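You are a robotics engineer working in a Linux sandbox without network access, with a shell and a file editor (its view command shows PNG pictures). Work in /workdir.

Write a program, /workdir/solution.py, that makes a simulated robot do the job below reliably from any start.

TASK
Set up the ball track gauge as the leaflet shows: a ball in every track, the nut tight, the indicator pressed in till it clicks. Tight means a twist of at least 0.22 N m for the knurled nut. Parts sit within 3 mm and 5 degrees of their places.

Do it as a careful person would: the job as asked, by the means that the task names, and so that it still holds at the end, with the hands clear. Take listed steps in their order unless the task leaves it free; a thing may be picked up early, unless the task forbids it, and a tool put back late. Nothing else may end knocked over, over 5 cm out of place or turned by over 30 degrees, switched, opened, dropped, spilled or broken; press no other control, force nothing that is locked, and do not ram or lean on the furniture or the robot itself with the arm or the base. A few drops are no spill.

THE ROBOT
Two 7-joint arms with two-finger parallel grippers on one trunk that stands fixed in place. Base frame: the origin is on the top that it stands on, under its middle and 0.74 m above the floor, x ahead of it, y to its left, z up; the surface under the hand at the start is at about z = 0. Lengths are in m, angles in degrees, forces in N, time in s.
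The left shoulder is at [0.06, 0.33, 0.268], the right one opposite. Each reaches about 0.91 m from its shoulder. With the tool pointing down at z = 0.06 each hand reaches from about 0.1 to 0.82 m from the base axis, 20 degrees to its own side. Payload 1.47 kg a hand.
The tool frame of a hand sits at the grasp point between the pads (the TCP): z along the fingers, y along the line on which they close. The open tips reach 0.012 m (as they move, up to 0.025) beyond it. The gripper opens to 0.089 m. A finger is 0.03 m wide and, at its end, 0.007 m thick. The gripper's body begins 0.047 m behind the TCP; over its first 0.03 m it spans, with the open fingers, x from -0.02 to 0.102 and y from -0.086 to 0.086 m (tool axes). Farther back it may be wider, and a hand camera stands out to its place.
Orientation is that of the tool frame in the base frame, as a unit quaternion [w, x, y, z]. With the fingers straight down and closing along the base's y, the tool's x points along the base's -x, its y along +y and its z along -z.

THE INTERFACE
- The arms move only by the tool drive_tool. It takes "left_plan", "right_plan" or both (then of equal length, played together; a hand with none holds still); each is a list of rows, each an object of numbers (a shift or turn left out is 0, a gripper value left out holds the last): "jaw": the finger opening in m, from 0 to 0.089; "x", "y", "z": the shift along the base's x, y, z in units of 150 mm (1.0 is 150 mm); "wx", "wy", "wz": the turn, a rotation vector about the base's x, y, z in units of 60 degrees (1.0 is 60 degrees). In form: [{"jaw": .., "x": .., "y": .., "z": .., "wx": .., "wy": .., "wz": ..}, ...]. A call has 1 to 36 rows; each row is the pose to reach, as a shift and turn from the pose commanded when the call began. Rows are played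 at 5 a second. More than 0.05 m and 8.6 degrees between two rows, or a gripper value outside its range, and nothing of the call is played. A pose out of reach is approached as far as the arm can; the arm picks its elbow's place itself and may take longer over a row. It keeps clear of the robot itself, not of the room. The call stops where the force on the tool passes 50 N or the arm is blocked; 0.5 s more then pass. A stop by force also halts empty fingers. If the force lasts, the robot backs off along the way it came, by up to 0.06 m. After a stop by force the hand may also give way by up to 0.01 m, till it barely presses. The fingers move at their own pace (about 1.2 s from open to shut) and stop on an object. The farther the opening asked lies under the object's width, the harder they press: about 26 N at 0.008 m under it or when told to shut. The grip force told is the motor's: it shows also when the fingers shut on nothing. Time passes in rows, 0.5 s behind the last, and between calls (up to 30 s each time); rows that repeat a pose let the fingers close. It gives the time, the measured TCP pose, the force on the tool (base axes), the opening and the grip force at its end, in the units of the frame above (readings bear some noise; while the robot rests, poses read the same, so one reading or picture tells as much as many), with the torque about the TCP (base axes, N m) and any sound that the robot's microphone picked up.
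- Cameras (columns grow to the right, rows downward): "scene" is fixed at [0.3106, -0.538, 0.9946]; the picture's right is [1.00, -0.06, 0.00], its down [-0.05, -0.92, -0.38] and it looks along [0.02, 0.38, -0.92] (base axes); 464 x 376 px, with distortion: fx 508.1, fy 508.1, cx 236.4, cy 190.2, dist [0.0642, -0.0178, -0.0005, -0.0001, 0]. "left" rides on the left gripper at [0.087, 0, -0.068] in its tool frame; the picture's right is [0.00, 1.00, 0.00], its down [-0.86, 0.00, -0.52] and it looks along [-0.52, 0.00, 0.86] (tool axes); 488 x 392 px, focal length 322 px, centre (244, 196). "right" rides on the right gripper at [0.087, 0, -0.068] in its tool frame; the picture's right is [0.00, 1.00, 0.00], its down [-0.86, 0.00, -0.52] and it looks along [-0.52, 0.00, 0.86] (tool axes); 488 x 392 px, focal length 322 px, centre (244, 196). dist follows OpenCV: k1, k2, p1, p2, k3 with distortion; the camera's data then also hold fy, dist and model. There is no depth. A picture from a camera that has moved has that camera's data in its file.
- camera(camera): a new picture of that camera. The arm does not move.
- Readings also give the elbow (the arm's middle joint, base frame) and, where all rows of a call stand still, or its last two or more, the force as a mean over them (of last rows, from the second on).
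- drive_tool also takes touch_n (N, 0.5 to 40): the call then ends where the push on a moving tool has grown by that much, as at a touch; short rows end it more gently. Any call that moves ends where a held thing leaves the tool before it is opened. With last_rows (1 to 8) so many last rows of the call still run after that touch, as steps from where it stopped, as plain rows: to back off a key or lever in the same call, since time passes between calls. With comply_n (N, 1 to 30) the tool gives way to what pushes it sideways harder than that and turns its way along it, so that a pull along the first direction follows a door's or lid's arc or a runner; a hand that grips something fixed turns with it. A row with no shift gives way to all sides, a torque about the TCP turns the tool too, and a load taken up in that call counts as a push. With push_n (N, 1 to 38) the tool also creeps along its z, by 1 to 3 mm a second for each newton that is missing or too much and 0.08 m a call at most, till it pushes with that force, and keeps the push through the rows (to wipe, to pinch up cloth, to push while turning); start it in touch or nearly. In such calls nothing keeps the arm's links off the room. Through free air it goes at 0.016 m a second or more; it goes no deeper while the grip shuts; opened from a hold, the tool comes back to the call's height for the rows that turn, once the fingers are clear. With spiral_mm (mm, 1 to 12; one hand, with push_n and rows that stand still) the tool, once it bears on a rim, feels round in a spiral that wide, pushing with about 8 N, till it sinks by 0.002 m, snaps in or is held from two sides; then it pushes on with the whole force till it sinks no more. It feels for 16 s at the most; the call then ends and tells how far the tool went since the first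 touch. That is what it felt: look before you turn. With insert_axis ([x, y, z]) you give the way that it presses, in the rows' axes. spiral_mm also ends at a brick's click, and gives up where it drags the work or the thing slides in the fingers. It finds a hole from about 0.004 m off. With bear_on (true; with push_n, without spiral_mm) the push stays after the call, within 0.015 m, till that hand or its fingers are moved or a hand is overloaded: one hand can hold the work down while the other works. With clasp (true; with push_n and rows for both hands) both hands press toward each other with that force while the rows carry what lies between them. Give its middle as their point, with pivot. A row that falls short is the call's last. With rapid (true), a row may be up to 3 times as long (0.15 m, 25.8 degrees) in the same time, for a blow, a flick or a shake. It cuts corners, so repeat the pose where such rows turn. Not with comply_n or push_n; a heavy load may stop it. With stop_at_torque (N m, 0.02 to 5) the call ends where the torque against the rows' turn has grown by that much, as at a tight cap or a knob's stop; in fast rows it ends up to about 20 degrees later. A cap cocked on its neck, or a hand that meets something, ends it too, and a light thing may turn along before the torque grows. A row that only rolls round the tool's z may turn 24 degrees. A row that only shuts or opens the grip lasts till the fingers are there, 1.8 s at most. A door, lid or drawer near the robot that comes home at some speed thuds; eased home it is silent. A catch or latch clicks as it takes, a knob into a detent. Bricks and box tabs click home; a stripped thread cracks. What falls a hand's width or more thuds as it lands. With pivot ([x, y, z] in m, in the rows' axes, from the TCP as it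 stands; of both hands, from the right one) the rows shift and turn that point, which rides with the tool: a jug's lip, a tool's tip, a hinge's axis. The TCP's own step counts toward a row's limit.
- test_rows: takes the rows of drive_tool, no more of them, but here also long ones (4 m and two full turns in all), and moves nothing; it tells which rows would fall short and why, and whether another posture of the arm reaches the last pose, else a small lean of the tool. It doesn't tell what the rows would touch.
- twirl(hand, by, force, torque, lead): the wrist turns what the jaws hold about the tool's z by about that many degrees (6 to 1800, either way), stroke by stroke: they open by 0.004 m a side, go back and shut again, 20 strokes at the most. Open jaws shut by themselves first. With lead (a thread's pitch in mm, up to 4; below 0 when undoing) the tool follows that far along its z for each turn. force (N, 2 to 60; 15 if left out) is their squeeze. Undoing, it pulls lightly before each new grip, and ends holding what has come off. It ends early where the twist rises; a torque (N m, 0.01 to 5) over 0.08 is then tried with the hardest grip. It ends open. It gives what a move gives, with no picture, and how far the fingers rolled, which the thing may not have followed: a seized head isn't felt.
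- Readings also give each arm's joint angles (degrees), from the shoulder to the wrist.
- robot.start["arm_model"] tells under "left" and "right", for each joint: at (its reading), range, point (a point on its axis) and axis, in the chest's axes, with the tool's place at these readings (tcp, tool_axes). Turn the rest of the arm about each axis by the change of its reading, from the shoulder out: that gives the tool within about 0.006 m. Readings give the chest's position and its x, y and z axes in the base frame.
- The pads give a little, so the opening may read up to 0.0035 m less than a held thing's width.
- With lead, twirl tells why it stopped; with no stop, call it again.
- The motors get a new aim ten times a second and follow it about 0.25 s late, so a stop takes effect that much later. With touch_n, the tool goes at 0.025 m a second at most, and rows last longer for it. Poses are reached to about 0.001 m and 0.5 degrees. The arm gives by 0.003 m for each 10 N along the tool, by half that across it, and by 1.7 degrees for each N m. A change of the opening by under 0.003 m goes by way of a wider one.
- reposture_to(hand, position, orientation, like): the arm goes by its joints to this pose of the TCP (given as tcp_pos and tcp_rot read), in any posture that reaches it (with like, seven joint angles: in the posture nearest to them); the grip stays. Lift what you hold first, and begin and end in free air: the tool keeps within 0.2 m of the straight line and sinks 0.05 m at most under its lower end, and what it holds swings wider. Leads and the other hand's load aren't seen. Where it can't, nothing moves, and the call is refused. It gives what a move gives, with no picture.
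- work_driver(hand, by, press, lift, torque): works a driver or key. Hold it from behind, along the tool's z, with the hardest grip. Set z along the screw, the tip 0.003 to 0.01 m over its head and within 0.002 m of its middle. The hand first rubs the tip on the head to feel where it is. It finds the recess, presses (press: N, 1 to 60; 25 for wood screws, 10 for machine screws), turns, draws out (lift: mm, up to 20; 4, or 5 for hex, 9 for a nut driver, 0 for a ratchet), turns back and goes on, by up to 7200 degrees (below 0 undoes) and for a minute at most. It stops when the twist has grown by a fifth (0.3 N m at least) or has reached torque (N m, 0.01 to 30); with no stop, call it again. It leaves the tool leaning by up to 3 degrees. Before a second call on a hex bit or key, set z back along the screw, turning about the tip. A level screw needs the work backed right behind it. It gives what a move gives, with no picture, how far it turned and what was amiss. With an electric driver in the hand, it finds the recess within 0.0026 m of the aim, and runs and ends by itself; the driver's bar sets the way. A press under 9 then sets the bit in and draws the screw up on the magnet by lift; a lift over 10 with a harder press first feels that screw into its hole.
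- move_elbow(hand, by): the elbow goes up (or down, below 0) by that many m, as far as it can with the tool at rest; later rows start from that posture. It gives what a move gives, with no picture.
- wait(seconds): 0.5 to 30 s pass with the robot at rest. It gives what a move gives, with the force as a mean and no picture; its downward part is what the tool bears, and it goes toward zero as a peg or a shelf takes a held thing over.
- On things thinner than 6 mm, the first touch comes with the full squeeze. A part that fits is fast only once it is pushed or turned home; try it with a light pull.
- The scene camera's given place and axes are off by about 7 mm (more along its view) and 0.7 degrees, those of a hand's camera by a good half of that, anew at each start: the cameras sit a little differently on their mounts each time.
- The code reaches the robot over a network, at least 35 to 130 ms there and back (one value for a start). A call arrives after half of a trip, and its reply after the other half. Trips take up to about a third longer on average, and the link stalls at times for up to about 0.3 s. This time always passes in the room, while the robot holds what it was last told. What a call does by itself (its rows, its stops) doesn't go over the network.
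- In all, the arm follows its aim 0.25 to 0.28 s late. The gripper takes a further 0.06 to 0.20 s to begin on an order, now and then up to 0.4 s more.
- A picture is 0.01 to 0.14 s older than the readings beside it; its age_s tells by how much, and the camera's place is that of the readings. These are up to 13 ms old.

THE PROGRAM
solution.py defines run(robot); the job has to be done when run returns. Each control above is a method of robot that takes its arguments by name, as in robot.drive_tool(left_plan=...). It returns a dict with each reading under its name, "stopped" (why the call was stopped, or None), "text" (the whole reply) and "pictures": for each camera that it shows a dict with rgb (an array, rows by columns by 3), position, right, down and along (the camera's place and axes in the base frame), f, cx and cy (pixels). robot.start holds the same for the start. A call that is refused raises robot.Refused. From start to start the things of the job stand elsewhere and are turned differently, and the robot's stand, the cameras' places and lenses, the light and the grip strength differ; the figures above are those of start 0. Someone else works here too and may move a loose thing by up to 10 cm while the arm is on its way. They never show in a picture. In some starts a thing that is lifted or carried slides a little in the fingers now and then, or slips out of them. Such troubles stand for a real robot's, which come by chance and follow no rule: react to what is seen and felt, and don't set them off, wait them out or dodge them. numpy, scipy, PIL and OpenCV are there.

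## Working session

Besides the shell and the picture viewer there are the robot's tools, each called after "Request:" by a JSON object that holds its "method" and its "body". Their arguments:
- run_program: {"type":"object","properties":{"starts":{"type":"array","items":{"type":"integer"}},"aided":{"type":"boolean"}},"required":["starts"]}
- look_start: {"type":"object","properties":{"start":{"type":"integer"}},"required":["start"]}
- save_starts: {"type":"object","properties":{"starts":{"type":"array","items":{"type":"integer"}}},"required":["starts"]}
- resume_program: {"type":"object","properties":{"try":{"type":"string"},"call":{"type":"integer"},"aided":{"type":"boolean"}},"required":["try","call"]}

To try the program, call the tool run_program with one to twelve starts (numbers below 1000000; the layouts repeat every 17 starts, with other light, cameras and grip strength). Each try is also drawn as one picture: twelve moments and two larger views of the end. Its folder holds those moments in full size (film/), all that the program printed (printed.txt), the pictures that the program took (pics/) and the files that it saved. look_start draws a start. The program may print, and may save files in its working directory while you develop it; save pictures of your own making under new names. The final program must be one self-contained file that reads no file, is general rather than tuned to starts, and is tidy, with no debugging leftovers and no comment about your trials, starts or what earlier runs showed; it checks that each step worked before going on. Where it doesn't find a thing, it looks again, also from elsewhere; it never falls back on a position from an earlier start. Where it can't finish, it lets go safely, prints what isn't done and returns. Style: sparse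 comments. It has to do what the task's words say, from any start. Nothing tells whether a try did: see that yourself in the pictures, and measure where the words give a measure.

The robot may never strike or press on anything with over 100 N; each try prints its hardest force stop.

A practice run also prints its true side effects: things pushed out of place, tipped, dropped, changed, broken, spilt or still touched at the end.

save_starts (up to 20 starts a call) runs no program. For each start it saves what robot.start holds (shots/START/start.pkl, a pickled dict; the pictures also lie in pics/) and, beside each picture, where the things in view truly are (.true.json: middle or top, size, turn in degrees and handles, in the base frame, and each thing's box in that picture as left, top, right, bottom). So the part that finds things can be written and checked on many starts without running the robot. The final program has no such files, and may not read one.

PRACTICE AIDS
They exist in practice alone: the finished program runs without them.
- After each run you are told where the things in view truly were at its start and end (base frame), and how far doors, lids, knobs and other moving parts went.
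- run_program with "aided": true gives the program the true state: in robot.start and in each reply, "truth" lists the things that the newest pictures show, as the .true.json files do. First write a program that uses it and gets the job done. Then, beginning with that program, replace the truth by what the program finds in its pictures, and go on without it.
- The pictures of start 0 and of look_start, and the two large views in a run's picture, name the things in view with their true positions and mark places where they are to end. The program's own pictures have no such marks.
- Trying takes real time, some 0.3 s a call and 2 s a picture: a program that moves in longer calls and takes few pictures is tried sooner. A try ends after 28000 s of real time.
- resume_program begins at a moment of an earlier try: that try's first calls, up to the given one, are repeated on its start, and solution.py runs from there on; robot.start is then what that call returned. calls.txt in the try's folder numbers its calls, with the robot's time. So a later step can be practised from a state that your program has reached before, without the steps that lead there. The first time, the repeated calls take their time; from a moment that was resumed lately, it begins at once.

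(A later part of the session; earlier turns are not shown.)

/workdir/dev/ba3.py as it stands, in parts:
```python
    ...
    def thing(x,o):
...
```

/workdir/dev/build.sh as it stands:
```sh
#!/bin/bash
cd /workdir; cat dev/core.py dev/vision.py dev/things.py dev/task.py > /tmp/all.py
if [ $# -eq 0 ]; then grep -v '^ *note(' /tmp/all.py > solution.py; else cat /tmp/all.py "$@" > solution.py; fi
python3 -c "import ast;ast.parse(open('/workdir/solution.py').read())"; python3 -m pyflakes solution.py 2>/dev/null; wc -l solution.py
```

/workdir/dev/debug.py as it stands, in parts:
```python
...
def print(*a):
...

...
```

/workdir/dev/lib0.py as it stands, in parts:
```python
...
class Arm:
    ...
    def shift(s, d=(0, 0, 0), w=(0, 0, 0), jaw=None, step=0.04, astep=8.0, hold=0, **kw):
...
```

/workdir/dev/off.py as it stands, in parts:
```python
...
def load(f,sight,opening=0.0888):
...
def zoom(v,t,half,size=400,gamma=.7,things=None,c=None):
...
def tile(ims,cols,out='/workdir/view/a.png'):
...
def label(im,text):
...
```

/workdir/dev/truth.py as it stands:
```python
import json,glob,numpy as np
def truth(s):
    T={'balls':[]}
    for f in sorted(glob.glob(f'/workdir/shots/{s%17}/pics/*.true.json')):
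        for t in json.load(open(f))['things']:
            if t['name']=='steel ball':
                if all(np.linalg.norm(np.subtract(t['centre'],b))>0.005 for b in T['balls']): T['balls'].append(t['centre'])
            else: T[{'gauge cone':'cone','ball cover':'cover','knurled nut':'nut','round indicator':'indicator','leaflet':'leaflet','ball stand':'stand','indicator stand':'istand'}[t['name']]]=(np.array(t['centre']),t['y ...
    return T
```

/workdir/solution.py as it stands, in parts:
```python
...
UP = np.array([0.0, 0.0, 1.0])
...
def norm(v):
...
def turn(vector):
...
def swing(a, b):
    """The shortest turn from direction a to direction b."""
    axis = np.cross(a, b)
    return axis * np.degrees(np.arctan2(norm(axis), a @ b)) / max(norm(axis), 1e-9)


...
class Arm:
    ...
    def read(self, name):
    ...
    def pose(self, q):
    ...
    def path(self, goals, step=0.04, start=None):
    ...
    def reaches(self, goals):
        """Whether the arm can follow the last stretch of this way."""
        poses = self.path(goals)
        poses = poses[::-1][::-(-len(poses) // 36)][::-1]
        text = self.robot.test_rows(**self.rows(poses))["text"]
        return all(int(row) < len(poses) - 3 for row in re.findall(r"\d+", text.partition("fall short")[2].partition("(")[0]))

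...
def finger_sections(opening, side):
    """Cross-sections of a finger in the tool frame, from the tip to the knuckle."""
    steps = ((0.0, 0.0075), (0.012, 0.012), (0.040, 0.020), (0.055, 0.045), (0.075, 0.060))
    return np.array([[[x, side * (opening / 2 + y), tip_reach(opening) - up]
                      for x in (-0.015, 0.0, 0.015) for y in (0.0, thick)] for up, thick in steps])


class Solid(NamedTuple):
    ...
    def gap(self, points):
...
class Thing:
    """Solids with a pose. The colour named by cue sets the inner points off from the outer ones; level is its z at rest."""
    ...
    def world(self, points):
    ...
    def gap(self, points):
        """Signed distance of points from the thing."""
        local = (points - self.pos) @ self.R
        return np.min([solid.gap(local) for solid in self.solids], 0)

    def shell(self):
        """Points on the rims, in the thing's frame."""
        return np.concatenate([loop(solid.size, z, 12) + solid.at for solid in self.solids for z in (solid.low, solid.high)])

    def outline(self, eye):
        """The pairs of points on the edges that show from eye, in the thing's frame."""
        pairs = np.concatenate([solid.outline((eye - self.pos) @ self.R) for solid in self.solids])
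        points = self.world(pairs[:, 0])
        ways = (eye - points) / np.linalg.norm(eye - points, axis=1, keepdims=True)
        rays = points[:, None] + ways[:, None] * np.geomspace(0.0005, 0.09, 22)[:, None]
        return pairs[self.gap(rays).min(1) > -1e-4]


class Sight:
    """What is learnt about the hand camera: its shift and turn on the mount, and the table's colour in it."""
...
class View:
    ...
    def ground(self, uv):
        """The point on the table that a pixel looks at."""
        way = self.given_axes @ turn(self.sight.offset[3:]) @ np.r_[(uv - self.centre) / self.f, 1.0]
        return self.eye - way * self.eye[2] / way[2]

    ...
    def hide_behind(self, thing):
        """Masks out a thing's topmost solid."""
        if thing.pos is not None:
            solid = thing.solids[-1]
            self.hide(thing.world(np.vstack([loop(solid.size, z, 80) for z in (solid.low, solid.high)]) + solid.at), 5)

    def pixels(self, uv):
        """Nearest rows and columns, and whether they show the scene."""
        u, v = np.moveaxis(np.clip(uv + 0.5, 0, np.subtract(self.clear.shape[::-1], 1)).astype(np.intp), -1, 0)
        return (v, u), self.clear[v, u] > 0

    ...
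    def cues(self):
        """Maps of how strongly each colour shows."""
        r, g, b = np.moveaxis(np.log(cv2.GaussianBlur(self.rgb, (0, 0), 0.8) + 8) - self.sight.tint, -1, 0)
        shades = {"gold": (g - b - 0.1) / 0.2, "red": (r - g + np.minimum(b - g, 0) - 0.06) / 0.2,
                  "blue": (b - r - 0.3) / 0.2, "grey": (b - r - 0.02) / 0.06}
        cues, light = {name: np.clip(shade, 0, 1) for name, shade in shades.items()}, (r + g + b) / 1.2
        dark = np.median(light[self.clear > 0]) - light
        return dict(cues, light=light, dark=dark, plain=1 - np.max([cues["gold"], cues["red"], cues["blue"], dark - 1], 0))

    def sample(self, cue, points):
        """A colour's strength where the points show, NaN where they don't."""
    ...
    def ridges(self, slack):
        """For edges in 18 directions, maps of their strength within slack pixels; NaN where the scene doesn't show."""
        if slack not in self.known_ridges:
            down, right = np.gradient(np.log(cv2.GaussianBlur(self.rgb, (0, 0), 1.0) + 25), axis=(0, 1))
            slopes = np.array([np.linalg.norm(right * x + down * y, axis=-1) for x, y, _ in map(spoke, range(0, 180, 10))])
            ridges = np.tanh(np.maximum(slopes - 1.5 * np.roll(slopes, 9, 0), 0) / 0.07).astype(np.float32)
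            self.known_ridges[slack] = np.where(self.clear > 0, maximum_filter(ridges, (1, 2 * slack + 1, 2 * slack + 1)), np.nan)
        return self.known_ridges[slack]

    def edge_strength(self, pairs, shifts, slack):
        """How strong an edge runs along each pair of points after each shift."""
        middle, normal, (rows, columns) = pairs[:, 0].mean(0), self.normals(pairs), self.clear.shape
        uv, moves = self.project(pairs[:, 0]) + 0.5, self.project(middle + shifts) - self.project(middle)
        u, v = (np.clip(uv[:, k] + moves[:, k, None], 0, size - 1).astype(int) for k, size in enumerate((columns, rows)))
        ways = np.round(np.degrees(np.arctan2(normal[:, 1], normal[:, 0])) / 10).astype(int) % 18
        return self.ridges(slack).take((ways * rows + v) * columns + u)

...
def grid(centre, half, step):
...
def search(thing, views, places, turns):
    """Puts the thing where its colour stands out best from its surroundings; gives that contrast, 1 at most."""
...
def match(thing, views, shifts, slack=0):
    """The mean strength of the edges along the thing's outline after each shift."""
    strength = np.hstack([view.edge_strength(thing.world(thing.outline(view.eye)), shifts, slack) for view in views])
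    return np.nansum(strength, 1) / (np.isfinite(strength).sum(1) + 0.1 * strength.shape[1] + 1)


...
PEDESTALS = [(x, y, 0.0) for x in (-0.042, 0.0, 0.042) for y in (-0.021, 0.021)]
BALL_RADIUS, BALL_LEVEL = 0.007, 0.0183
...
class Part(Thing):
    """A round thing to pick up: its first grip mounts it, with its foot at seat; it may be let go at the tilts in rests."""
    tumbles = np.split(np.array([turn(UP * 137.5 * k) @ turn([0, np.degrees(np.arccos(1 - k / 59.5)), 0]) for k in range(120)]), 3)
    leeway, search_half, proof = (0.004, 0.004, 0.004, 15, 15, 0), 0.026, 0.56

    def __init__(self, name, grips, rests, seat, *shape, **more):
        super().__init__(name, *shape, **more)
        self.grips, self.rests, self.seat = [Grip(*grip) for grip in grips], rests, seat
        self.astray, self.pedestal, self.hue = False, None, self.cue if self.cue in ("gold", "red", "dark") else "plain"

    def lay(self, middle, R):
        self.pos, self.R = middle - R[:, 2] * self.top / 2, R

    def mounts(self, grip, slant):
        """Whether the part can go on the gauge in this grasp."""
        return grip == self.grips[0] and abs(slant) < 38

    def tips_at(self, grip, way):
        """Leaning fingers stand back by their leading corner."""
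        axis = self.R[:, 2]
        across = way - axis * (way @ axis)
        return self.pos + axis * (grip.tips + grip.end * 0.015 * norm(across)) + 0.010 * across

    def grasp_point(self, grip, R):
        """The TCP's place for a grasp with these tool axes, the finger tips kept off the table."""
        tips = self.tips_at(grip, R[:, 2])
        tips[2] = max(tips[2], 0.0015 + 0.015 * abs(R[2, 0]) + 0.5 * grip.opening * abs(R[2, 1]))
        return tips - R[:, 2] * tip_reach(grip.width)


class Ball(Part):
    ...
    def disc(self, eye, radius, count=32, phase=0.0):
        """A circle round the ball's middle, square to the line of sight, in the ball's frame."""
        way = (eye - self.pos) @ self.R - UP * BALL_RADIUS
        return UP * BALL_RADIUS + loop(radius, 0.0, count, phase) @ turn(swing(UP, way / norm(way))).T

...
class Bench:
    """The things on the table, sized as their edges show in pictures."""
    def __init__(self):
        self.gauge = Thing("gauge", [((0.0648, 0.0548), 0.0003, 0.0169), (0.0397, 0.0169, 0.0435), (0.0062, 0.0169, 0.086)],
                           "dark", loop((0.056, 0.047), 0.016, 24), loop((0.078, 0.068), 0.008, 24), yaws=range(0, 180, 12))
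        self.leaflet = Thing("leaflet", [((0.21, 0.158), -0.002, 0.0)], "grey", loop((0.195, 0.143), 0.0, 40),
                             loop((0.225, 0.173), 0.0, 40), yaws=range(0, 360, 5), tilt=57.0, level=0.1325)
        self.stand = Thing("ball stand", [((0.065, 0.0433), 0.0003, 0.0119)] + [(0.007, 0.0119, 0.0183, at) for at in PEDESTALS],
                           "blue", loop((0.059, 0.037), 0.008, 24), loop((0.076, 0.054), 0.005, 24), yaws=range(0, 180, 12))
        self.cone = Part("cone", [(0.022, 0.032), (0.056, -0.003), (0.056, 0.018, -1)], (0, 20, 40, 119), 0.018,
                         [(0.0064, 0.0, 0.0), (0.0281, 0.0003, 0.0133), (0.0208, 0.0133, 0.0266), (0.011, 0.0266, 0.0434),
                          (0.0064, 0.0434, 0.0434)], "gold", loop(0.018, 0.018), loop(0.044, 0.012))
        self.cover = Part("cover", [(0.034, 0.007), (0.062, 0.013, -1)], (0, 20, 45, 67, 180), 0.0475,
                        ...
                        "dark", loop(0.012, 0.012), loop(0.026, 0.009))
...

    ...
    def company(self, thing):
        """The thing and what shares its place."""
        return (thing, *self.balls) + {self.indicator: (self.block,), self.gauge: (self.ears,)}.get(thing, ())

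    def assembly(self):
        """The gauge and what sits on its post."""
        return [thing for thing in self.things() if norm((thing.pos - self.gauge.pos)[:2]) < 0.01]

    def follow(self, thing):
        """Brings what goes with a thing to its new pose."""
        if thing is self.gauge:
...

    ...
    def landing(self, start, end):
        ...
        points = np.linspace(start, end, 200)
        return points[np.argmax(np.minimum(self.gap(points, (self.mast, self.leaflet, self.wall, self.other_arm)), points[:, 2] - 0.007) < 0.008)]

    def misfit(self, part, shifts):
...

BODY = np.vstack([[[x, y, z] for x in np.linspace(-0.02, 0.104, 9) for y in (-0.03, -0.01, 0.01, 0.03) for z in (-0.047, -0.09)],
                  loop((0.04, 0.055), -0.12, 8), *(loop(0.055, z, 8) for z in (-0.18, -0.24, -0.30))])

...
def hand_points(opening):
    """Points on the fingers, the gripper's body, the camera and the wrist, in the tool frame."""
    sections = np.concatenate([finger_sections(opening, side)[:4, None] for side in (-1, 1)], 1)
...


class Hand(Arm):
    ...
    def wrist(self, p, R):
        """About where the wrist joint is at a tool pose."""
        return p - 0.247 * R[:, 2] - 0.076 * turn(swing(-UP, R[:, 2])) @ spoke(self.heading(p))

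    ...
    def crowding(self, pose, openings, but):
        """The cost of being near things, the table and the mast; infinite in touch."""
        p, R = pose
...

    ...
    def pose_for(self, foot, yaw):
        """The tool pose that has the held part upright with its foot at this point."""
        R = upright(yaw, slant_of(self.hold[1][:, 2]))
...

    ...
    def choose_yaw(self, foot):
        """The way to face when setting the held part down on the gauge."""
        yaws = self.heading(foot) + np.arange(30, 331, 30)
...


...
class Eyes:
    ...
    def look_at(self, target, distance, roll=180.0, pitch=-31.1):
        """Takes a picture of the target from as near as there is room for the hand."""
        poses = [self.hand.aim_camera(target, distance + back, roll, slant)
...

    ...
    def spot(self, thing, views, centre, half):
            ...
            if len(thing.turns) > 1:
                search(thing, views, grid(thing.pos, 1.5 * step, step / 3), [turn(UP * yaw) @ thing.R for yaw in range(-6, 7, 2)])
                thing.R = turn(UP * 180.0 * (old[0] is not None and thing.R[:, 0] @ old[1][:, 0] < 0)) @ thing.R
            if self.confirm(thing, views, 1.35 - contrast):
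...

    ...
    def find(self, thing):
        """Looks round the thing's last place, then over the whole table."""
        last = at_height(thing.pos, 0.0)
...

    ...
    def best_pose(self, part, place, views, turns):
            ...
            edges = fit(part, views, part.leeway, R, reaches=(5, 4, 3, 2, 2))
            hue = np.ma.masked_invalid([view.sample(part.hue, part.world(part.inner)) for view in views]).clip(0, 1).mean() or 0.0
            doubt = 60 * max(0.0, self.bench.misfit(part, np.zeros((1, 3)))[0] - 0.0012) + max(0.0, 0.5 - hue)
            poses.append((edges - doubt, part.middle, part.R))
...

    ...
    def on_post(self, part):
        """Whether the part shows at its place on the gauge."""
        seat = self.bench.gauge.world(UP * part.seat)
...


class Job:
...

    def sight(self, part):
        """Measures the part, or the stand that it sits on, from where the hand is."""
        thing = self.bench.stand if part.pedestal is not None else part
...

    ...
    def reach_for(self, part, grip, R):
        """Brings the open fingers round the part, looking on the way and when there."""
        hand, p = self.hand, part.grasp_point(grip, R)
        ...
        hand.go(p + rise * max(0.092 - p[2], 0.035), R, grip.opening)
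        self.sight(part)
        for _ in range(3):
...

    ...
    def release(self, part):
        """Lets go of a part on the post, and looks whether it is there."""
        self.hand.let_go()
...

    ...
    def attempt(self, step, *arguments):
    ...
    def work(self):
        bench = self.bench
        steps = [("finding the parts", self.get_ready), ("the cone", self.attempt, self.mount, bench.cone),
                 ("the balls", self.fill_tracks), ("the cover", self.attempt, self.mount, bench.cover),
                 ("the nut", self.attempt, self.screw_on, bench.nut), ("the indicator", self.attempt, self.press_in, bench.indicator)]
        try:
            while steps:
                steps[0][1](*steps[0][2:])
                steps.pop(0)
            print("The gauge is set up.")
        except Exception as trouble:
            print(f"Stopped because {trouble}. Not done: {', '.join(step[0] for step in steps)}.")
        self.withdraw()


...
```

```bash
cd /workdir; python3 - <<'EOF'
import re
drop=["The shortest turn from direction a to direction b.","Cross-sections of a finger in the tool frame, from the tip to the knuckle.",
"Points on the rims, in the thing's frame.","The point on the table that a pixel looks at.","Masks out a thing's topmost solid.",
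"Maps of how strongly each colour shows.","Whether the part can go on the gauge in this grasp.","The gauge and what sits on its post.",
"Brings what goes with a thing to its new pose.","Points on the fingers, the gripper's body, the camera and the wrist, in the tool frame.",
"About where the wrist joint is at a tool pose.","The way to face when setting the held part down on the gauge.",
"Takes a picture of the target from as near as there is room for the hand.","Looks round the thing's last place, then over the whole table.",
"Whether the part shows at its place on the gauge.","Lets go of a part on the post, and looks whether it is there.",
"Signed distance of points from the thing.","The thing and what shares its place.","How strong an edge runs along each pair of points after each shift.",
"A circle round the ball's middle, square to the line of sight, in the ball's frame.","The tool pose that has the held part upright with its foot at this point.",
"Measures the part, or the stand that it sits on, from where the hand is.","Brings the open fingers round the part, looking on the way and when there.",
"The cost of being near things, the table and the mast; infinite in touch.","Nearest rows and columns, and whether they show the scene.",
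"Whether the arm can follow the last stretch of this way.","The mean strength of the edges along the thing's outline after each shift.",
"The pairs of points on the edges that show from eye, in the thing's frame."]
rep={
"""            self.known_ridges[slack] = np.where(self.clear > 0, maximum_filter(ridges, (1, 2 * slack + 1, 2 * slack + 1)), np.nan)
""":"""            ridges = maximum_filter(ridges, (1, 2 * slack + 1, 2 * slack + 1))
            self.known_ridges[slack] = np.where(self.clear > 0, ridges, np.nan)
""",
"""    tumbles = np.split(np.array([turn(UP * 137.5 * k) @ turn([0, np.degrees(np.arccos(1 - k / 59.5)), 0]) for k in range(120)]), 3)
""":"""    tumbles = np.split(np.array([turn(UP * 137.5 * k) @ turn([0, np.degrees(np.arccos(1 - k / 59.5)), 0])
                                 for k in range(120)]), 3)
""",
"""        self.stand = Thing("ball stand", [((0.065, 0.0433), 0.0003, 0.0119)] + [(0.007, 0.0119, 0.0183, at) for at in PEDESTALS],
                           "blue",""":"""        pedestals = [(0.007, 0.0119, BALL_LEVEL, at) for at in PEDESTALS]
        self.stand = Thing("ball stand", [((0.065, 0.0433), 0.0003, 0.0119), *pedestals],
                           "blue",""",
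"""        return points[np.argmax(np.minimum(self.gap(points, (self.mast, self.leaflet, self.wall, self.other_arm)), points[:, 2] - 0.007) < 0.008)]
""":"""        gap = np.minimum(self.gap(points, (self.mast, self.leaflet, self.wall, self.other_arm)), points[:, 2] - 0.007)
        return points[np.argmax(gap < 0.008)]
""",
"""BODY = np.vstack([[[x, y, z] for x in np.linspace(-0.02, 0.104, 9) for y in (-0.03, -0.01, 0.01, 0.03) for z in (-0.047, -0.09)],
""":"""BODY = np.vstack([list(product(np.linspace(-0.02, 0.104, 9), (-0.03, -0.01, 0.01, 0.03), (-0.047, -0.09))),
""",
"""                search(thing, views, grid(thing.pos, 1.5 * step, step / 3), [turn(UP * yaw) @ thing.R for yaw in range(-6, 7, 2)])
""":"""                turns = [turn(UP * yaw) @ thing.R for yaw in range(-6, 7, 2)]
                search(thing, views, grid(thing.pos, 1.5 * step, step / 3), turns)
""",
"""            hue = np.ma.masked_invalid([view.sample(part.hue, part.world(part.inner)) for view in views]).clip(0, 1).mean() or 0.0
""":"""            hues = np.ma.masked_invalid([view.sample(part.hue, part.world(part.inner)) for view in views])
            hue = hues.clip(0, 1).mean() or 0.0
""",
"""        steps = [("finding the parts", self.get_ready), ("the cone", self.attempt, self.mount, bench.cone),
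                 ("the balls", self.fill_tracks), ("the cover", self.attempt, self.mount, bench.cover),
                 ("the nut", self.attempt, self.screw_on, bench.nut), ("the indicator", self.attempt, self.press_in, bench.indicator)]
        try:
            while steps:
                steps[0][1](*steps[0][2:])
                steps.pop(0)
            print("The gauge is set up.")
        except Exception as trouble:
            print(f"Stopped because {trouble}. Not done: {', '.join(step[0] for step in steps)}.")
""":"""        steps = {"finding the parts": self.get_ready,
                 "the cone": lambda: self.attempt(self.mount, bench.cone),
                 "the balls": self.fill_tracks,
                 "the cover": lambda: self.attempt(self.mount, bench.cover),
                 "the nut": lambda: self.attempt(self.screw_on, bench.nut),
                 "the indicator": lambda: self.attempt(self.press_in, bench.indicator)}
        try:
            for name in list(steps):
                steps[name]()
                del steps[name]
            print("The gauge is set up.")
        except Exception as trouble:
            print(f"Stopped: {trouble}. Not done: {', '.join(steps)}.")
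""",
"    def sight(self, part):":"    def check_place(self, part):",
"self.sight(part)":"self.check_place(part)",
}
S={f:open(f'dev/{f}.py').read() for f in ('core','vision','things','task')}
for d in drop:
    n=0
    for f in S:
        S[f],k=re.subn(r' +"""'+re.escape(d)+'"""\n','',S[f]); n+=k
    assert n==1,d
for a,b in rep.items():
    assert any(a in s for s in S.values()),a
    for f in S: S[f]=S[f].replace(a,b)
for f in S: open(f'dev/{f}.py','w').write(S[f])
EOF
dev/build.sh; grep -n "note\|pickle\|open(\|truth\|time\b" solution.py; sed -n '/^class Job/,$p' solution.py | sed -n '1,30p;175,260p'
```

```text
1212 solution.py
class Job:
    def __init__(self, robot):
        self.robot, self.bench = robot, Bench()
        self.hand, self.idle_hand = Hand(robot, "right", self.bench), Hand(robot, "left", self.bench)
        self.eyes, self.bench.other_arm.pos = Eyes(self.hand), self.idle_hand.base
        self.failed_grasps = []

    def check_place(self, part):
        thing = self.bench.stand if part.pedestal is not None else part
        if not self.eyes.confirm(thing, [self.eyes.look()]):
            part.astray = True
            raise Setback(f"the {part.name} is not where it was")

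    def look_for(self, part):
        if part.pedestal is not None:
            self.eyes.find(self.bench.stand)
            part.astray = False
        else:
            if norm((part.pos - self.bench.block.pos)[:2]) < 0.005:
                with suppress(Trouble):
                    self.eyes.find(self.bench.block)
            self.eyes.locate(part)

    def reach_for(self, part, grip, R):
        hand, p = self.hand, part.grasp_point(grip, R)
        rise = UP - R[:, 1] * R[2, 1]
        hand.go(p + rise * max(0.092 - p[2], 0.035), R, grip.opening)
        self.check_place(part)
        for _ in range(3):
            p = part.grasp_point(grip, R)
    def press_in(self, indicator):
        hand = self.hand
        self.fetch(indicator)
        self.insert(6, indicator.seat)
        for push in (12, 20):
            if "snap" not in hand.heard:
                hand.play([(hand.p, hand.R)] * 5, push_n=push, insert_axis=[0, 0, -1])
                hand.check_hold()
        if "snap" not in hand.heard:
            self.lift_off()
            hand.lay_down()
            raise Setback("the indicator did not click")
        self.release(indicator)

    def attempt(self, step, *arguments):
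        for _ in range(12):
            try:
                return step(*arguments)
            except Setback as setback:
                print(f"{setback}; trying again")
        raise Trouble("it kept going wrong")

    def get_ready(self):
        self.idle_hand.unwind()
        self.idle_hand.park()
        self.hand.unwind()
        self.eyes.survey()

    def withdraw(self):
        try:
            if self.hand.held is not None:
                self.hand.put_back()
        except Setback as setback:
            print(setback)
            self.hand.let_go()
        self.hand.park()

    def work(self):
        bench = self.bench
        steps = {"finding the parts": self.get_ready,
                 "the cone": lambda: self.attempt(self.mount, bench.cone),
                 "the balls": self.fill_tracks,
                 "the cover": lambda: self.attempt(self.mount, bench.cover),
                 "the nut": lambda: self.attempt(self.screw_on, bench.nut),
                 "the indicator": lambda: self.attempt(self.press_in, bench.indicator)}
        try:
            for name in list(steps):
                steps[name]()
                del steps[name]
            print("The gauge is set up.")
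        except Exception as trouble:
            print(f"Stopped: {trouble}. Not done: {', '.join(steps)}.")
        self.withdraw()


def run(robot):
    Job(robot).work()
```

Request:
{"method": "run_program", "body": {"starts": [340017,351018,362019,373020,384021,395022,406023,417024,428025,439026,450027,461028]}}

```text
start 340017: the program ran to its end; ended at 480 s after 186 calls; force stops 0; side effects: none; picture: runs/037_start340017/film.png
truly, at the start (base frame, m): gauge cone middle [0.213, -0.023, 0.023], turned -111.0 degrees; steel ball middle [0.372, -0.365, 0.025], turned -115.0 degrees; steel ball middle [0.411, -0.383, 0.025], turned -115.0 degrees; steel ball middle [0.449, -0.401, 0.025], turned -115.0 degrees; steel ball middle [0.39, -0.327, 0.025], turned -115.0 degrees; steel ball middle [0.428, -0.345, 0.025], turned -115.0 degrees; steel ball middle [0.466, -0.363, 0.025], turned -115.0 degrees; ball cover middle [0.221, 0.121, 0.011], turned -133.0 degrees; knurled nut middle [0.077, -0.04, 0.008], turned -146.0 degrees; round indicator middle [0.452, -0.18, 0.031], turned -50.0 degrees; leaflet middle [0.534, 0.002, 0.133], turned -50.0 degrees; indicator stand middle [0.452, -0.18, 0.013], turned -50.0 degrees; ball stand middle [0.419, -0.364, 0.01], turned -25.0 degrees
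truly, at the end (base frame, m): gauge cone middle [0.323, -0.153, 0.041], turned -146.0 degrees; steel ball middle [0.34, -0.176, 0.04], turned -142.0 degrees; steel ball middle [0.295, -0.157, 0.04], turned -68.0 degrees; steel ball middle [0.319, -0.181, 0.04], turned -49.0 degrees; steel ball middle [0.301, -0.136, 0.04], turned -141.0 degrees; ball cover middle [0.323, -0.153, 0.058], turned -170.0 degrees; knurled nut middle [0.323, -0.153, 0.077], turned -23.0 degrees; round indicator middle [0.323, -0.153, 0.093], turned -37.0 degrees; ball stand middle [0.419, -0.364, 0.01], turned -25.0 degrees
The gauge is set up.

start 351018: the program ran to its end; ended at 578 s after 207 calls; force stops 0; side effects: none; picture: runs/037_start351018/film.png
truly, at the start (base frame, m): gauge cone middle [0.162, -0.099, 0.023], turned 164.0 degrees; steel ball middle [0.19, -0.361, 0.025], turned -151.0 degrees; steel ball middle [0.21, -0.397, 0.025], turned -151.0 degrees; steel ball middle [0.231, -0.434, 0.025], turned -151.0 degrees; steel ball middle [0.226, -0.34, 0.025], turned -151.0 degrees; steel ball middle [0.247, -0.377, 0.025], turned -151.0 degrees; steel ball middle [0.268, -0.413, 0.025], turned -151.0 degrees; ball cover middle [0.261, 0.023, 0.011], turned 170.0 degrees; round indicator middle [0.356, -0.385, 0.031], turned -69.0 degrees; leaflet middle [0.542, -0.097, 0.133], turned -96.0 degrees; ball stand middle [0.229, -0.387, 0.01], turned -61.0 degrees
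truly, at the end (base frame, m): gauge cone middle [0.27, -0.187, 0.041], turned 107.0 degrees; steel ball middle [0.266, -0.214, 0.04], turned -75.0 degrees; steel ball middle [0.248, -0.17, 0.04], turned 147.0 degrees; steel ball middle [0.296, -0.176, 0.04], turned -88.0 degrees; steel ball middle [0.248, -0.204, 0.04], turned -123.0 degrees; steel ball middle [0.296, -0.198, 0.04], turned -163.0 degrees; ball cover middle [0.269, -0.187, 0.058], turned 143.0 degrees; knurled nut middle [0.27, -0.187, 0.077], turned -93.0 degrees; round indicator middle [0.27, -0.187, 0.093], turned -24.0 degrees; ball stand middle [0.229, -0.387, 0.01], turned -61.0 degrees; indicator stand middle [0.356, -0.385, 0.013], turned -69.0 degrees
the cone is not where it was; trying again
The gauge is set up.

start 362019: the program ran to its end; ended at 482 s after 177 calls; force stops 0; side effects: none; picture: runs/037_start362019/film.png
truly, at the start (base frame, m): gauge cone middle [0.162, -0.219, 0.023], turned -103.0 degrees; steel ball middle [0.337, -0.35, 0.025], turned -111.0 degrees; steel ball middle [0.376, -0.365, 0.025], turned -111.0 degrees; steel ball middle [0.416, -0.38, 0.025], turned -111.0 degrees; steel ball middle [0.352, -0.31, 0.025], turned -111.0 degrees; steel ball middle [0.392, -0.325, 0.025], turned -111.0 degrees; steel ball middle [0.431, -0.341, 0.025], turned -111.0 degrees; ball cover middle [0.174, 0.083, 0.011], turned -157.0 degrees; knurled nut middle [0.153, -0.082, 0.008], turned -172.0 degrees; round indicator middle [0.433, -0.22, 0.031], turned -17.0 degrees; leaflet middle [0.571, -0.011, 0.133], turned -47.0 degrees; ball stand middle [0.384, -0.345, 0.01], turned -21.0 degrees; indicator stand middle [0.433, -0.22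, 0.013], turned -17.0 degrees
truly, at the end (base frame, m): gauge cone middle [0.323, -0.154, 0.041], turned -109.0 degrees; steel ball middle [0.34, -0.176, 0.04], turned -171.0 degrees; steel ball middle [0.295, -0.157, 0.04], turned -118.0 degrees; steel ball middle [0.334, -0.127, 0.04], turned 26.0 degrees; steel ball middle [0.319, -0.181, 0.04], turned -21.0 degrees; steel ball middle [0.301, -0.136, 0.04], turned -153.0 degrees; ball cover middle [0.324, -0.154, 0.058], turned 163.0 degrees; knurled nut middle [0.323, -0.153, 0.077], turned -121.0 degrees; round indicator middle [0.323, -0.153, 0.093], turned 1.0 degrees; ball stand middle [0.384, -0.345, 0.01], turned -21.0 degrees; indicator stand middle [0.433, -0.22, 0.013], turned -17.0 degrees
The gauge is set up.

start 373020: the program ran to its end; ended at 572 s after 208 calls; force stops 0; side effects: none; picture: runs/037_start373020/film.png
truly, at the start (base frame, m): gauge cone middle [0.212, -0.006, 0.023], turned 155.0 degrees; steel ball middle [0.218, -0.4, 0.025], turned -167.0 degrees; steel ball middle [0.227, -0.441, 0.025], turned -167.0 degrees; steel ball middle [0.236, -0.482, 0.025], turned -167.0 degrees; steel ball middle [0.259, -0.391, 0.025], turned -167.0 degrees; steel ball middle [0.268, -0.432, 0.025], turned -167.0 degrees; steel ball middle [0.277, -0.473, 0.025], turned -167.0 degrees; ball cover middle [0.383, 0.098, 0.011], turned 147.0 degrees; round indicator middle [0.367, -0.317, 0.031], turned -89.0 degrees; leaflet middle [0.529, -0.18, 0.133], turned -86.0 degrees; indicator stand middle [0.367, -0.317, 0.013], turned -89.0 degrees; ball stand middle [0.247, -0.437, 0.01], turned -77.0 degrees
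truly, at the end (base frame, m): gauge cone middle [0.27, -0.187, 0.041], turned 123.0 degrees; steel ball middle [0.267, -0.215, 0.04], turned -70.0 degrees; steel ball middle [0.248, -0.17, 0.04], turned -178.0 degrees; steel ball middle [0.296, -0.176, 0.04], turned -76.0 degrees; steel ball middle [0.248, -0.204, 0.04], turned -107.0 degrees; steel ball middle [0.267, -0.159, 0.04], turned -38.0 degrees; steel ball middle [0.296, -0.198, 0.04], turned -151.0 degrees; ball cover middle [0.269, -0.187, 0.058], turned 129.0 degrees; knurled nut middle [0.27, -0.187, 0.077], turned -126.0 degrees; round indicator middle [0.27, -0.187, 0.093], turned -58.0 degrees; ball stand middle [0.247, -0.437, 0.01], turned -77.0 degrees; indicator stand middle [0.367, -0.317, 0.013], turned -89.0 degrees; leaflet middle [0.529, -0.18, 0.133], turned -86.0 degrees
the cone is not where it was; trying again
The gauge is set up.

start 384021: the program ran to its end; ended at 479 s after 178 calls; force stops 0; side effects: none; picture: runs/037_start384021/film.png
truly, at the start (base frame, m): gauge cone middle [0.222, -0.049, 0.023], turned -164.0 degrees; steel ball middle [0.226, -0.339, 0.025], turned 146.0 degrees; steel ball middle [0.203, -0.374, 0.025], turned 146.0 degrees; steel ball middle [0.179, -0.409, 0.025], turned 146.0 degrees; steel ball middle [0.261, -0.363, 0.025], turned 146.0 degrees; steel ball middle [0.237, -0.398, 0.025], turned 146.0 degrees; steel ball middle [0.214, -0.433, 0.025], turned 146.0 degrees; ball cover middle [0.416, 0.076, 0.011], turned 170.0 degrees; knurled nut middle [0.157, 0.067, 0.008], turned -151.0 degrees; round indicator middle [0.355, -0.36, 0.031], turned -97.0 degrees; ball stand middle [0.22, -0.386, 0.01],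 turned -124.0 degrees; leaflet middle [0.539, -0.222, 0.133], turned -95.0 degrees
truly, at the end (base frame, m): gauge cone middle [0.27, -0.187, 0.041], turned 178.0 degrees; steel ball middle [0.266, -0.215, 0.04], turned -128.0 degrees; steel ball middle [0.248, -0.17, 0.04], turned 176.0 degrees; steel ball middle [0.296, -0.176, 0.04], turned -158.0 degrees; steel ball middle [0.248, -0.204, 0.04], turned -156.0 degrees; steel ball middle [0.266, -0.159, 0.04], turned -117.0 degrees; steel ball middle [0.296, -0.198, 0.04], turned 142.0 degrees; ball cover middle [0.269, -0.188, 0.058], turned 151.0 degrees; knurled nut middle [0.27, -0.187, 0.077], turned -105.0 degrees; round indicator middle [0.27, -0.187, 0.093], turned -57.0 degrees; ball stand middle [0.22, -0.386, 0.01], turned -124.0 degrees; indicator stand middle [0.355, -0.36, 0.013], turned -97.0 degrees; leaflet middle [0.539, -0.222, 0.133], turned -95.0 degrees
The gauge is set up.

start 395022: the program ran to its end; ended at 492 s after 179 calls; force stops 0; side effects: none; picture: runs/037_start395022/film.png
truly, at the start (base frame, m): gauge cone middle [0.157, -0.188, 0.023], turned -125.0 degrees; steel ball middle [0.332, -0.37, 0.025], turned -139.0 degrees; steel ball middle [0.359, -0.401, 0.025], turned -139.0 degrees; steel ball middle [0.336, -0.31, 0.025], turned -139.0 degrees; steel ball middle [0.363, -0.342, 0.025], turned -139.0 degrees; steel ball middle [0.391, -0.374, 0.025], turned -139.0 degrees; ball cover middle [0.29, 0.014, 0.011], turned -106.0 degrees; knurled nut middle [0.087, -0.044, 0.008], turned -105.0 degrees; round indicator middle [0.507, -0.195, 0.031], turned -75.0 degrees; leaflet middle [0.558, 0.0, 0.133], turned -50.0 degrees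; ball stand middle [0.348, -0.356, 0.01], turned -49.0 degrees; indicator stand middle [0.507, -0.195, 0.013], turned -75.0 degrees
truly, at the end (base frame, m): gauge cone middle [0.323, -0.154, 0.041], turned -145.0 degrees; steel ball middle [0.34, -0.175, 0.04], turned -163.0 degrees; steel ball middle [0.295, -0.157, 0.04], turned -105.0 degrees; steel ball middle [0.32, -0.181, 0.04], turned -65.0 degrees; steel ball middle [0.301, -0.136, 0.04], turned 165.0 degrees; ball cover middle [0.324, -0.154, 0.058], turned -128.0 degrees; knurled nut middle [0.323, -0.153, 0.077], turned 5.0 degrees; round indicator middle [0.323, -0.153, 0.093], turned -58.0 degrees; ball stand middle [0.348, -0.356, 0.01], turned -49.0 degrees
The gauge is set up.

start 406023: the program ran to its end; ended at 585 s after 218 calls; force stops 0; side effects: none; picture: runs/037_start406023/film.png
truly, at the start (base frame, m): gauge cone middle [0.16, -0.115, 0.023], turned -112.0 degrees; steel ball middle [0.263, -0.368, 0.025], turned -97.0 degrees; steel ball middle [0.305, -0.373, 0.025], turned -97.0 degrees; steel ball middle [0.347, -0.378, 0.025], turned -97.0 degrees; steel ball middle [0.269, -0.326, 0.025], turned -97.0 degrees; steel ball middle [0.31, -0.331, 0.025], turned -97.0 degrees; steel ball middle [0.352, -0.337, 0.025], turned -97.0 degrees; ball cover middle [0.185, 0.102, 0.011], turned -163.0 degrees; knurled nut middle [0.234, -0.051, 0.008], turned -124.0 degrees; round indicator middle [0.509, -0.306, 0.031], turned -64.0 degrees; leaflet middle [0.56, 0.013, 0.133], turned -50.0 degrees; ball stand middle [0.308, -0.352, 0.01], turned -7.0 degrees; indicator stand middle [0.509, -0.306, 0.013], turned -64.0 degrees
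truly, at the end (base frame, m): gauge cone middle [0.323, -0.154, 0.041], turned -146.0 degrees; steel ball middle [0.34, -0.176, 0.04], turned -117.0 degrees; steel ball middle [0.295, -0.157, 0.04], turned -71.0 degrees; steel ball middle [0.319, -0.181, 0.04], turned -48.0 degrees; steel ball middle [0.301, -0.136, 0.04], turned -129.0 degrees; steel ball middle [0.349, -0.143, 0.04], turned -59.0 degrees; ball cover middle [0.323, -0.154, 0.058], turned 157.0 degrees; knurled nut middle [0.323, -0.153, 0.077], turned -107.0 degrees; round indicator middle [0.323, -0.153, 0.093], turned -32.0 degrees; ball stand middle [0.308, -0.352, 0.01], turned -7.0 degrees; indicator stand middle [0.508, -0.305, 0.013], turned -64.0 degrees
the nut is not where it was; trying again
The gauge is set up.

start 417024: the program ran to its end; ended at 492 s after 181 calls; force stops 0; side effects: none; picture: runs/037_start417024/film.png
truly, at the start (base frame, m): steel ball middle [0.216, -0.409, 0.025], turned -162.0 degrees; steel ball middle [0.229, -0.449, 0.025], turned -162.0 degrees; steel ball middle [0.242, -0.489, 0.025], turned -162.0 degrees; steel ball middle [0.256, -0.396, 0.025], turned -162.0 degrees; steel ball middle [0.269, -0.436, 0.025], turned -162.0 degrees; steel ball middle [0.282, -0.476, 0.025], turned -162.0 degrees; ball cover middle [0.374, 0.11, 0.011], turned -170.0 degrees; knurled nut middle [0.33, -0.031, 0.008], turned -145.0 degrees; round indicator middle [0.371, -0.335, 0.031], turned -59.0 degrees; leaflet middle [0.528, -0.153, 0.133], turned -90.0 degrees; indicator stand middle [0.371, -0.335, 0.013], turned -59.0 degrees; ball stand middle [0.249, -0.442, 0.01], turned -72.0 degrees
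truly, at the end (base frame, m): gauge cone middle [0.27, -0.187, 0.041], turned 131.0 degrees; steel ball middle [0.266, -0.215, 0.04], turned -67.0 degrees; steel ball middle [0.248, -0.17, 0.04], turned 171.0 degrees; steel ball middle [0.296, -0.176, 0.04], turned -111.0 degrees; steel ball middle [0.247, -0.204, 0.04], turned -117.0 degrees; steel ball middle [0.296, -0.198, 0.04], turned -154.0 degrees; ball cover middle [0.269, -0.186, 0.058], turned 171.0 degrees; knurled nut middle [0.27, -0.187, 0.077], turned -72.0 degrees; round indicator middle [0.27, -0.187, 0.093], turned -25.0 degrees; ball stand middle [0.249, -0.443, 0.01], turned -72.0 degrees; indicator stand middle [0.371, -0.335, 0.013], turned -59.0 degrees
The gauge is set up.

start 428025: the program ran to its end; ended at 476 s after 189 calls; force stops 0; side effects: none; picture: runs/037_start428025/film.png
truly, at the start (base frame, m): gauge cone middle [0.124, -0.128, 0.023], turned -110.0 degrees; steel ball middle [0.174, -0.211, 0.025], turned -126.0 degrees; steel ball middle [0.208, -0.236, 0.025], turned -126.0 degrees; steel ball middle [0.198, -0.178, 0.025], turned -126.0 degrees; steel ball middle [0.232, -0.202, 0.025], turned -126.0 degrees; ball cover middle [0.159, 0.219, 0.011], turned -152.0 degrees; knurled nut middle [0.14, 0.086, 0.008], turned -128.0 degrees; round indicator middle [0.412, -0.163, 0.031], turned -53.0 degrees; leaflet middle [0.534, 0.017, 0.133], turned -44.0 degrees; indicator stand middle [0.412, -0.163, 0.013], turned -53.0 degrees
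truly, at the end (base frame, m): gauge cone middle [0.252, -0.083, 0.041], turned -127.0 degrees; steel ball middle [0.27, -0.105, 0.04], turned -52.0 degrees; steel ball middle [0.225, -0.086, 0.04], turned -144.0 degrees; steel ball middle [0.249, -0.111, 0.04], turned -98.0 degrees; steel ball middle [0.279, -0.072, 0.04], turned -100.0 degrees; ball cover middle [0.252, -0.083, 0.058], turned -176.0 degrees; knurled nut middle [0.252, -0.083, 0.077], turned -70.0 degrees; round indicator middle [0.252, -0.083, 0.093], turned -27.0 degrees; ball stand middle [0.22, -0.22, 0.01], turned -36.0 degrees
The gauge is set up.

start 439026: the program ran to its end; ended at 583 s after 211 calls; force stops 0; side effects: none; picture: runs/037_start439026/film.png
truly, at the start (base frame, m): steel ball middle [0.316, -0.343, 0.025], turned -152.0 degrees; steel ball middle [0.336, -0.38, 0.025], turned -152.0 degrees; steel ball middle [0.356, -0.417, 0.025], turned -152.0 degrees; steel ball middle [0.353, -0.323, 0.025], turned -152.0 degrees; steel ball middle [0.373, -0.36, 0.025], turned -152.0 degrees; steel ball middle [0.393, -0.397, 0.025], turned -152.0 degrees; knurled nut middle [0.072, -0.169, 0.008], turned -107.0 degrees; round indicator middle [0.487, -0.278, 0.031], turned -52.0 degrees; leaflet middle [0.551, 0.015, 0.133], turned -38.0 degrees; ball stand middle [0.355, -0.37, 0.01], turned -62.0 degrees; indicator stand middle [0.487, -0.278, 0.013], turned -52.0 degrees
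truly, at the end (base frame, m): gauge cone middle [0.323, -0.153, 0.041], turned 180.0 degrees; steel ball middle [0.34, -0.176, 0.04], turned -166.0 degrees; steel ball middle [0.295, -0.157, 0.04], turned -149.0 degrees; steel ball middle [0.319, -0.181, 0.04], turned -70.0 degrees; steel ball middle [0.301, -0.136, 0.04], turned 151.0 degrees; steel ball middle [0.349, -0.143, 0.04], turned -155.0 degrees; ball cover middle [0.322, -0.153, 0.058], turned 179.0 degrees; knurled nut middle [0.323, -0.153, 0.077], turned -78.0 degrees; round indicator middle [0.323, -0.153, 0.093], turned -26.0 degrees; ball stand middle [0.355, -0.37, 0.01], turned -62.0 degrees; indicator stand middle [0.487, -0.278, 0.013], turned -52.0 degrees
the cover slipped out of the fingers; trying again
The gauge is set up.

start 450027: the program ran to its end; ended at 518 s after 191 calls; force stops 0; side effects: none; picture: runs/037_start450027/film.png
truly, at the start (base frame, m): gauge cone middle [0.174, -0.175, 0.023], turned -151.0 degrees; steel ball middle [0.294, -0.396, 0.025], turned -96.0 degrees; steel ball middle [0.336, -0.4, 0.025], turned -96.0 degrees; steel ball middle [0.378, -0.404, 0.025], turned -96.0 degrees; steel ball middle [0.299, -0.354, 0.025], turned -96.0 degrees; steel ball middle [0.34, -0.358, 0.025], turned -96.0 degrees; steel ball middle [0.382, -0.362, 0.025], turned -96.0 degrees; ball cover middle [0.173, 0.087, 0.011], turned -137.0 degrees; knurled nut middle [0.01, -0.112, 0.008], turned -102.0 degrees; round indicator middle [0.423, -0.249, 0.031], turned -57.0 degrees; leaflet middle [0.55, 0.023, 0.133], turned -49.0 degrees; ball stand middle [0.338, -0.379, 0.01], turned -6.0 degrees; indicator stand middle [0.423, -0.249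, 0.013], turned -57.0 degrees
truly, at the end (base frame, m): gauge cone middle [0.323, -0.153, 0.041], turned -178.0 degrees; steel ball middle [0.301, -0.136, 0.04], turned -122.0 degrees; steel ball middle [0.319, -0.181, 0.04], turned -8.0 degrees; steel ball middle [0.295, -0.157, 0.04], turned -78.0 degrees; steel ball middle [0.34, -0.176, 0.04], turned -110.0 degrees; ball cover middle [0.323, -0.152, 0.058], turned -177.0 degrees; knurled nut middle [0.323, -0.153, 0.077], turned -26.0 degrees; round indicator middle [0.323, -0.153, 0.093], turned -35.0 degrees; ball stand middle [0.338, -0.38, 0.01], turned -6.0 degrees; indicator stand middle [0.423, -0.249, 0.013], turned -57.0 degrees
The gauge is set up.

start 461028: the program ran to its end; ended at 498 s after 185 calls; force stops 0; side effects: none; picture: runs/037_start461028/film.png
truly, at the start (base frame, m): gauge cone middle [0.165, -0.081, 0.023], turned -148.0 degrees; steel ball middle [0.166, -0.406, 0.025], turned -147.0 degrees; steel ball middle [0.189, -0.442, 0.025], turned -147.0 degrees; steel ball middle [0.212, -0.477, 0.025], turned -147.0 degrees; steel ball middle [0.201, -0.383, 0.025], turned -147.0 degrees; steel ball middle [0.224, -0.419, 0.025], turned -147.0 degrees; steel ball middle [0.247, -0.454, 0.025], turned -147.0 degrees; ball cover middle [0.361, 0.096, 0.011], turned -167.0 degrees; knurled nut middle [0.123, 0.091, 0.008], turned -149.0 degrees; round indicator middle [0.315, -0.291, 0.031], turned -100.0 degrees; leaflet middle [0.544, -0.08, 0.133], turned -86.0 degrees; ball stand middle [0.206, -0.43, 0.01], turned -57.0 degrees
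truly, at the end (base frame, m): gauge cone middle [0.27, -0.187, 0.041], turned 178.0 degrees; steel ball middle [0.266, -0.215, 0.04], turned -14.0 degrees; steel ball middle [0.248, -0.17, 0.04], turned -133.0 degrees; steel ball middle [0.296, -0.176, 0.04], turned -74.0 degrees; steel ball middle [0.248, -0.204, 0.04], turned -92.0 degrees; steel ball middle [0.267, -0.159, 0.04], turned -20.0 degrees; steel ball middle [0.296, -0.198, 0.04], turned -133.0 degrees; ball cover middle [0.269, -0.186, 0.058], turned 174.0 degrees; knurled nut middle [0.27, -0.187, 0.077], turned -108.0 degrees; round indicator middle [0.27, -0.187, 0.093], turned -75.0 degrees; ball stand middle [0.206, -0.43, 0.01], turned -57.0 degrees; indicator stand middle [0.315, -0.291, 0.013], turned -100.0 degrees
The gauge is set up.
```

```bash
cd /workdir; cp solution.py dev/final_v1.py; cat > dev/endpics.py <<'EOF'
exec(open('/workdir/dev/off.py').read())
import os
ims=[]
for d in sorted(glob.glob(f'/workdir/runs/{sys.argv[1]}_*')):
    fs=sorted(f for f in glob.glob(d+'/pics/*right*.png'))
    V=[load(f,Sight()) for f in fs if os.path.exists(f[:-4]+'.json')]
    P=np.array([v.given_at for v in V]); same=(np.linalg.norm(P[:,None]-P,axis=-1)<0.004)
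    k=max(range(len(V)),key=lambda i:(same[i].sum(),i)); v=V[k]
    c=v.eye+v.given_axes[:,2]*0.2; t=Bench().gauge; t.pos=c
    a=label(zoom(v,t,0.047,210,things=[],c=c),os.path.basename(d)[9:])
    w=V[-1]; c=w.eye+w.given_axes[:,2]*0.205
    ims+=[a,zoom(w,t,0.068,210,things=[],c=c+w.given_axes[:,1]*-0.012)]
tile(ims,6)
EOF
python3 dev/endpics.py 037
```

```text
(no output)
```

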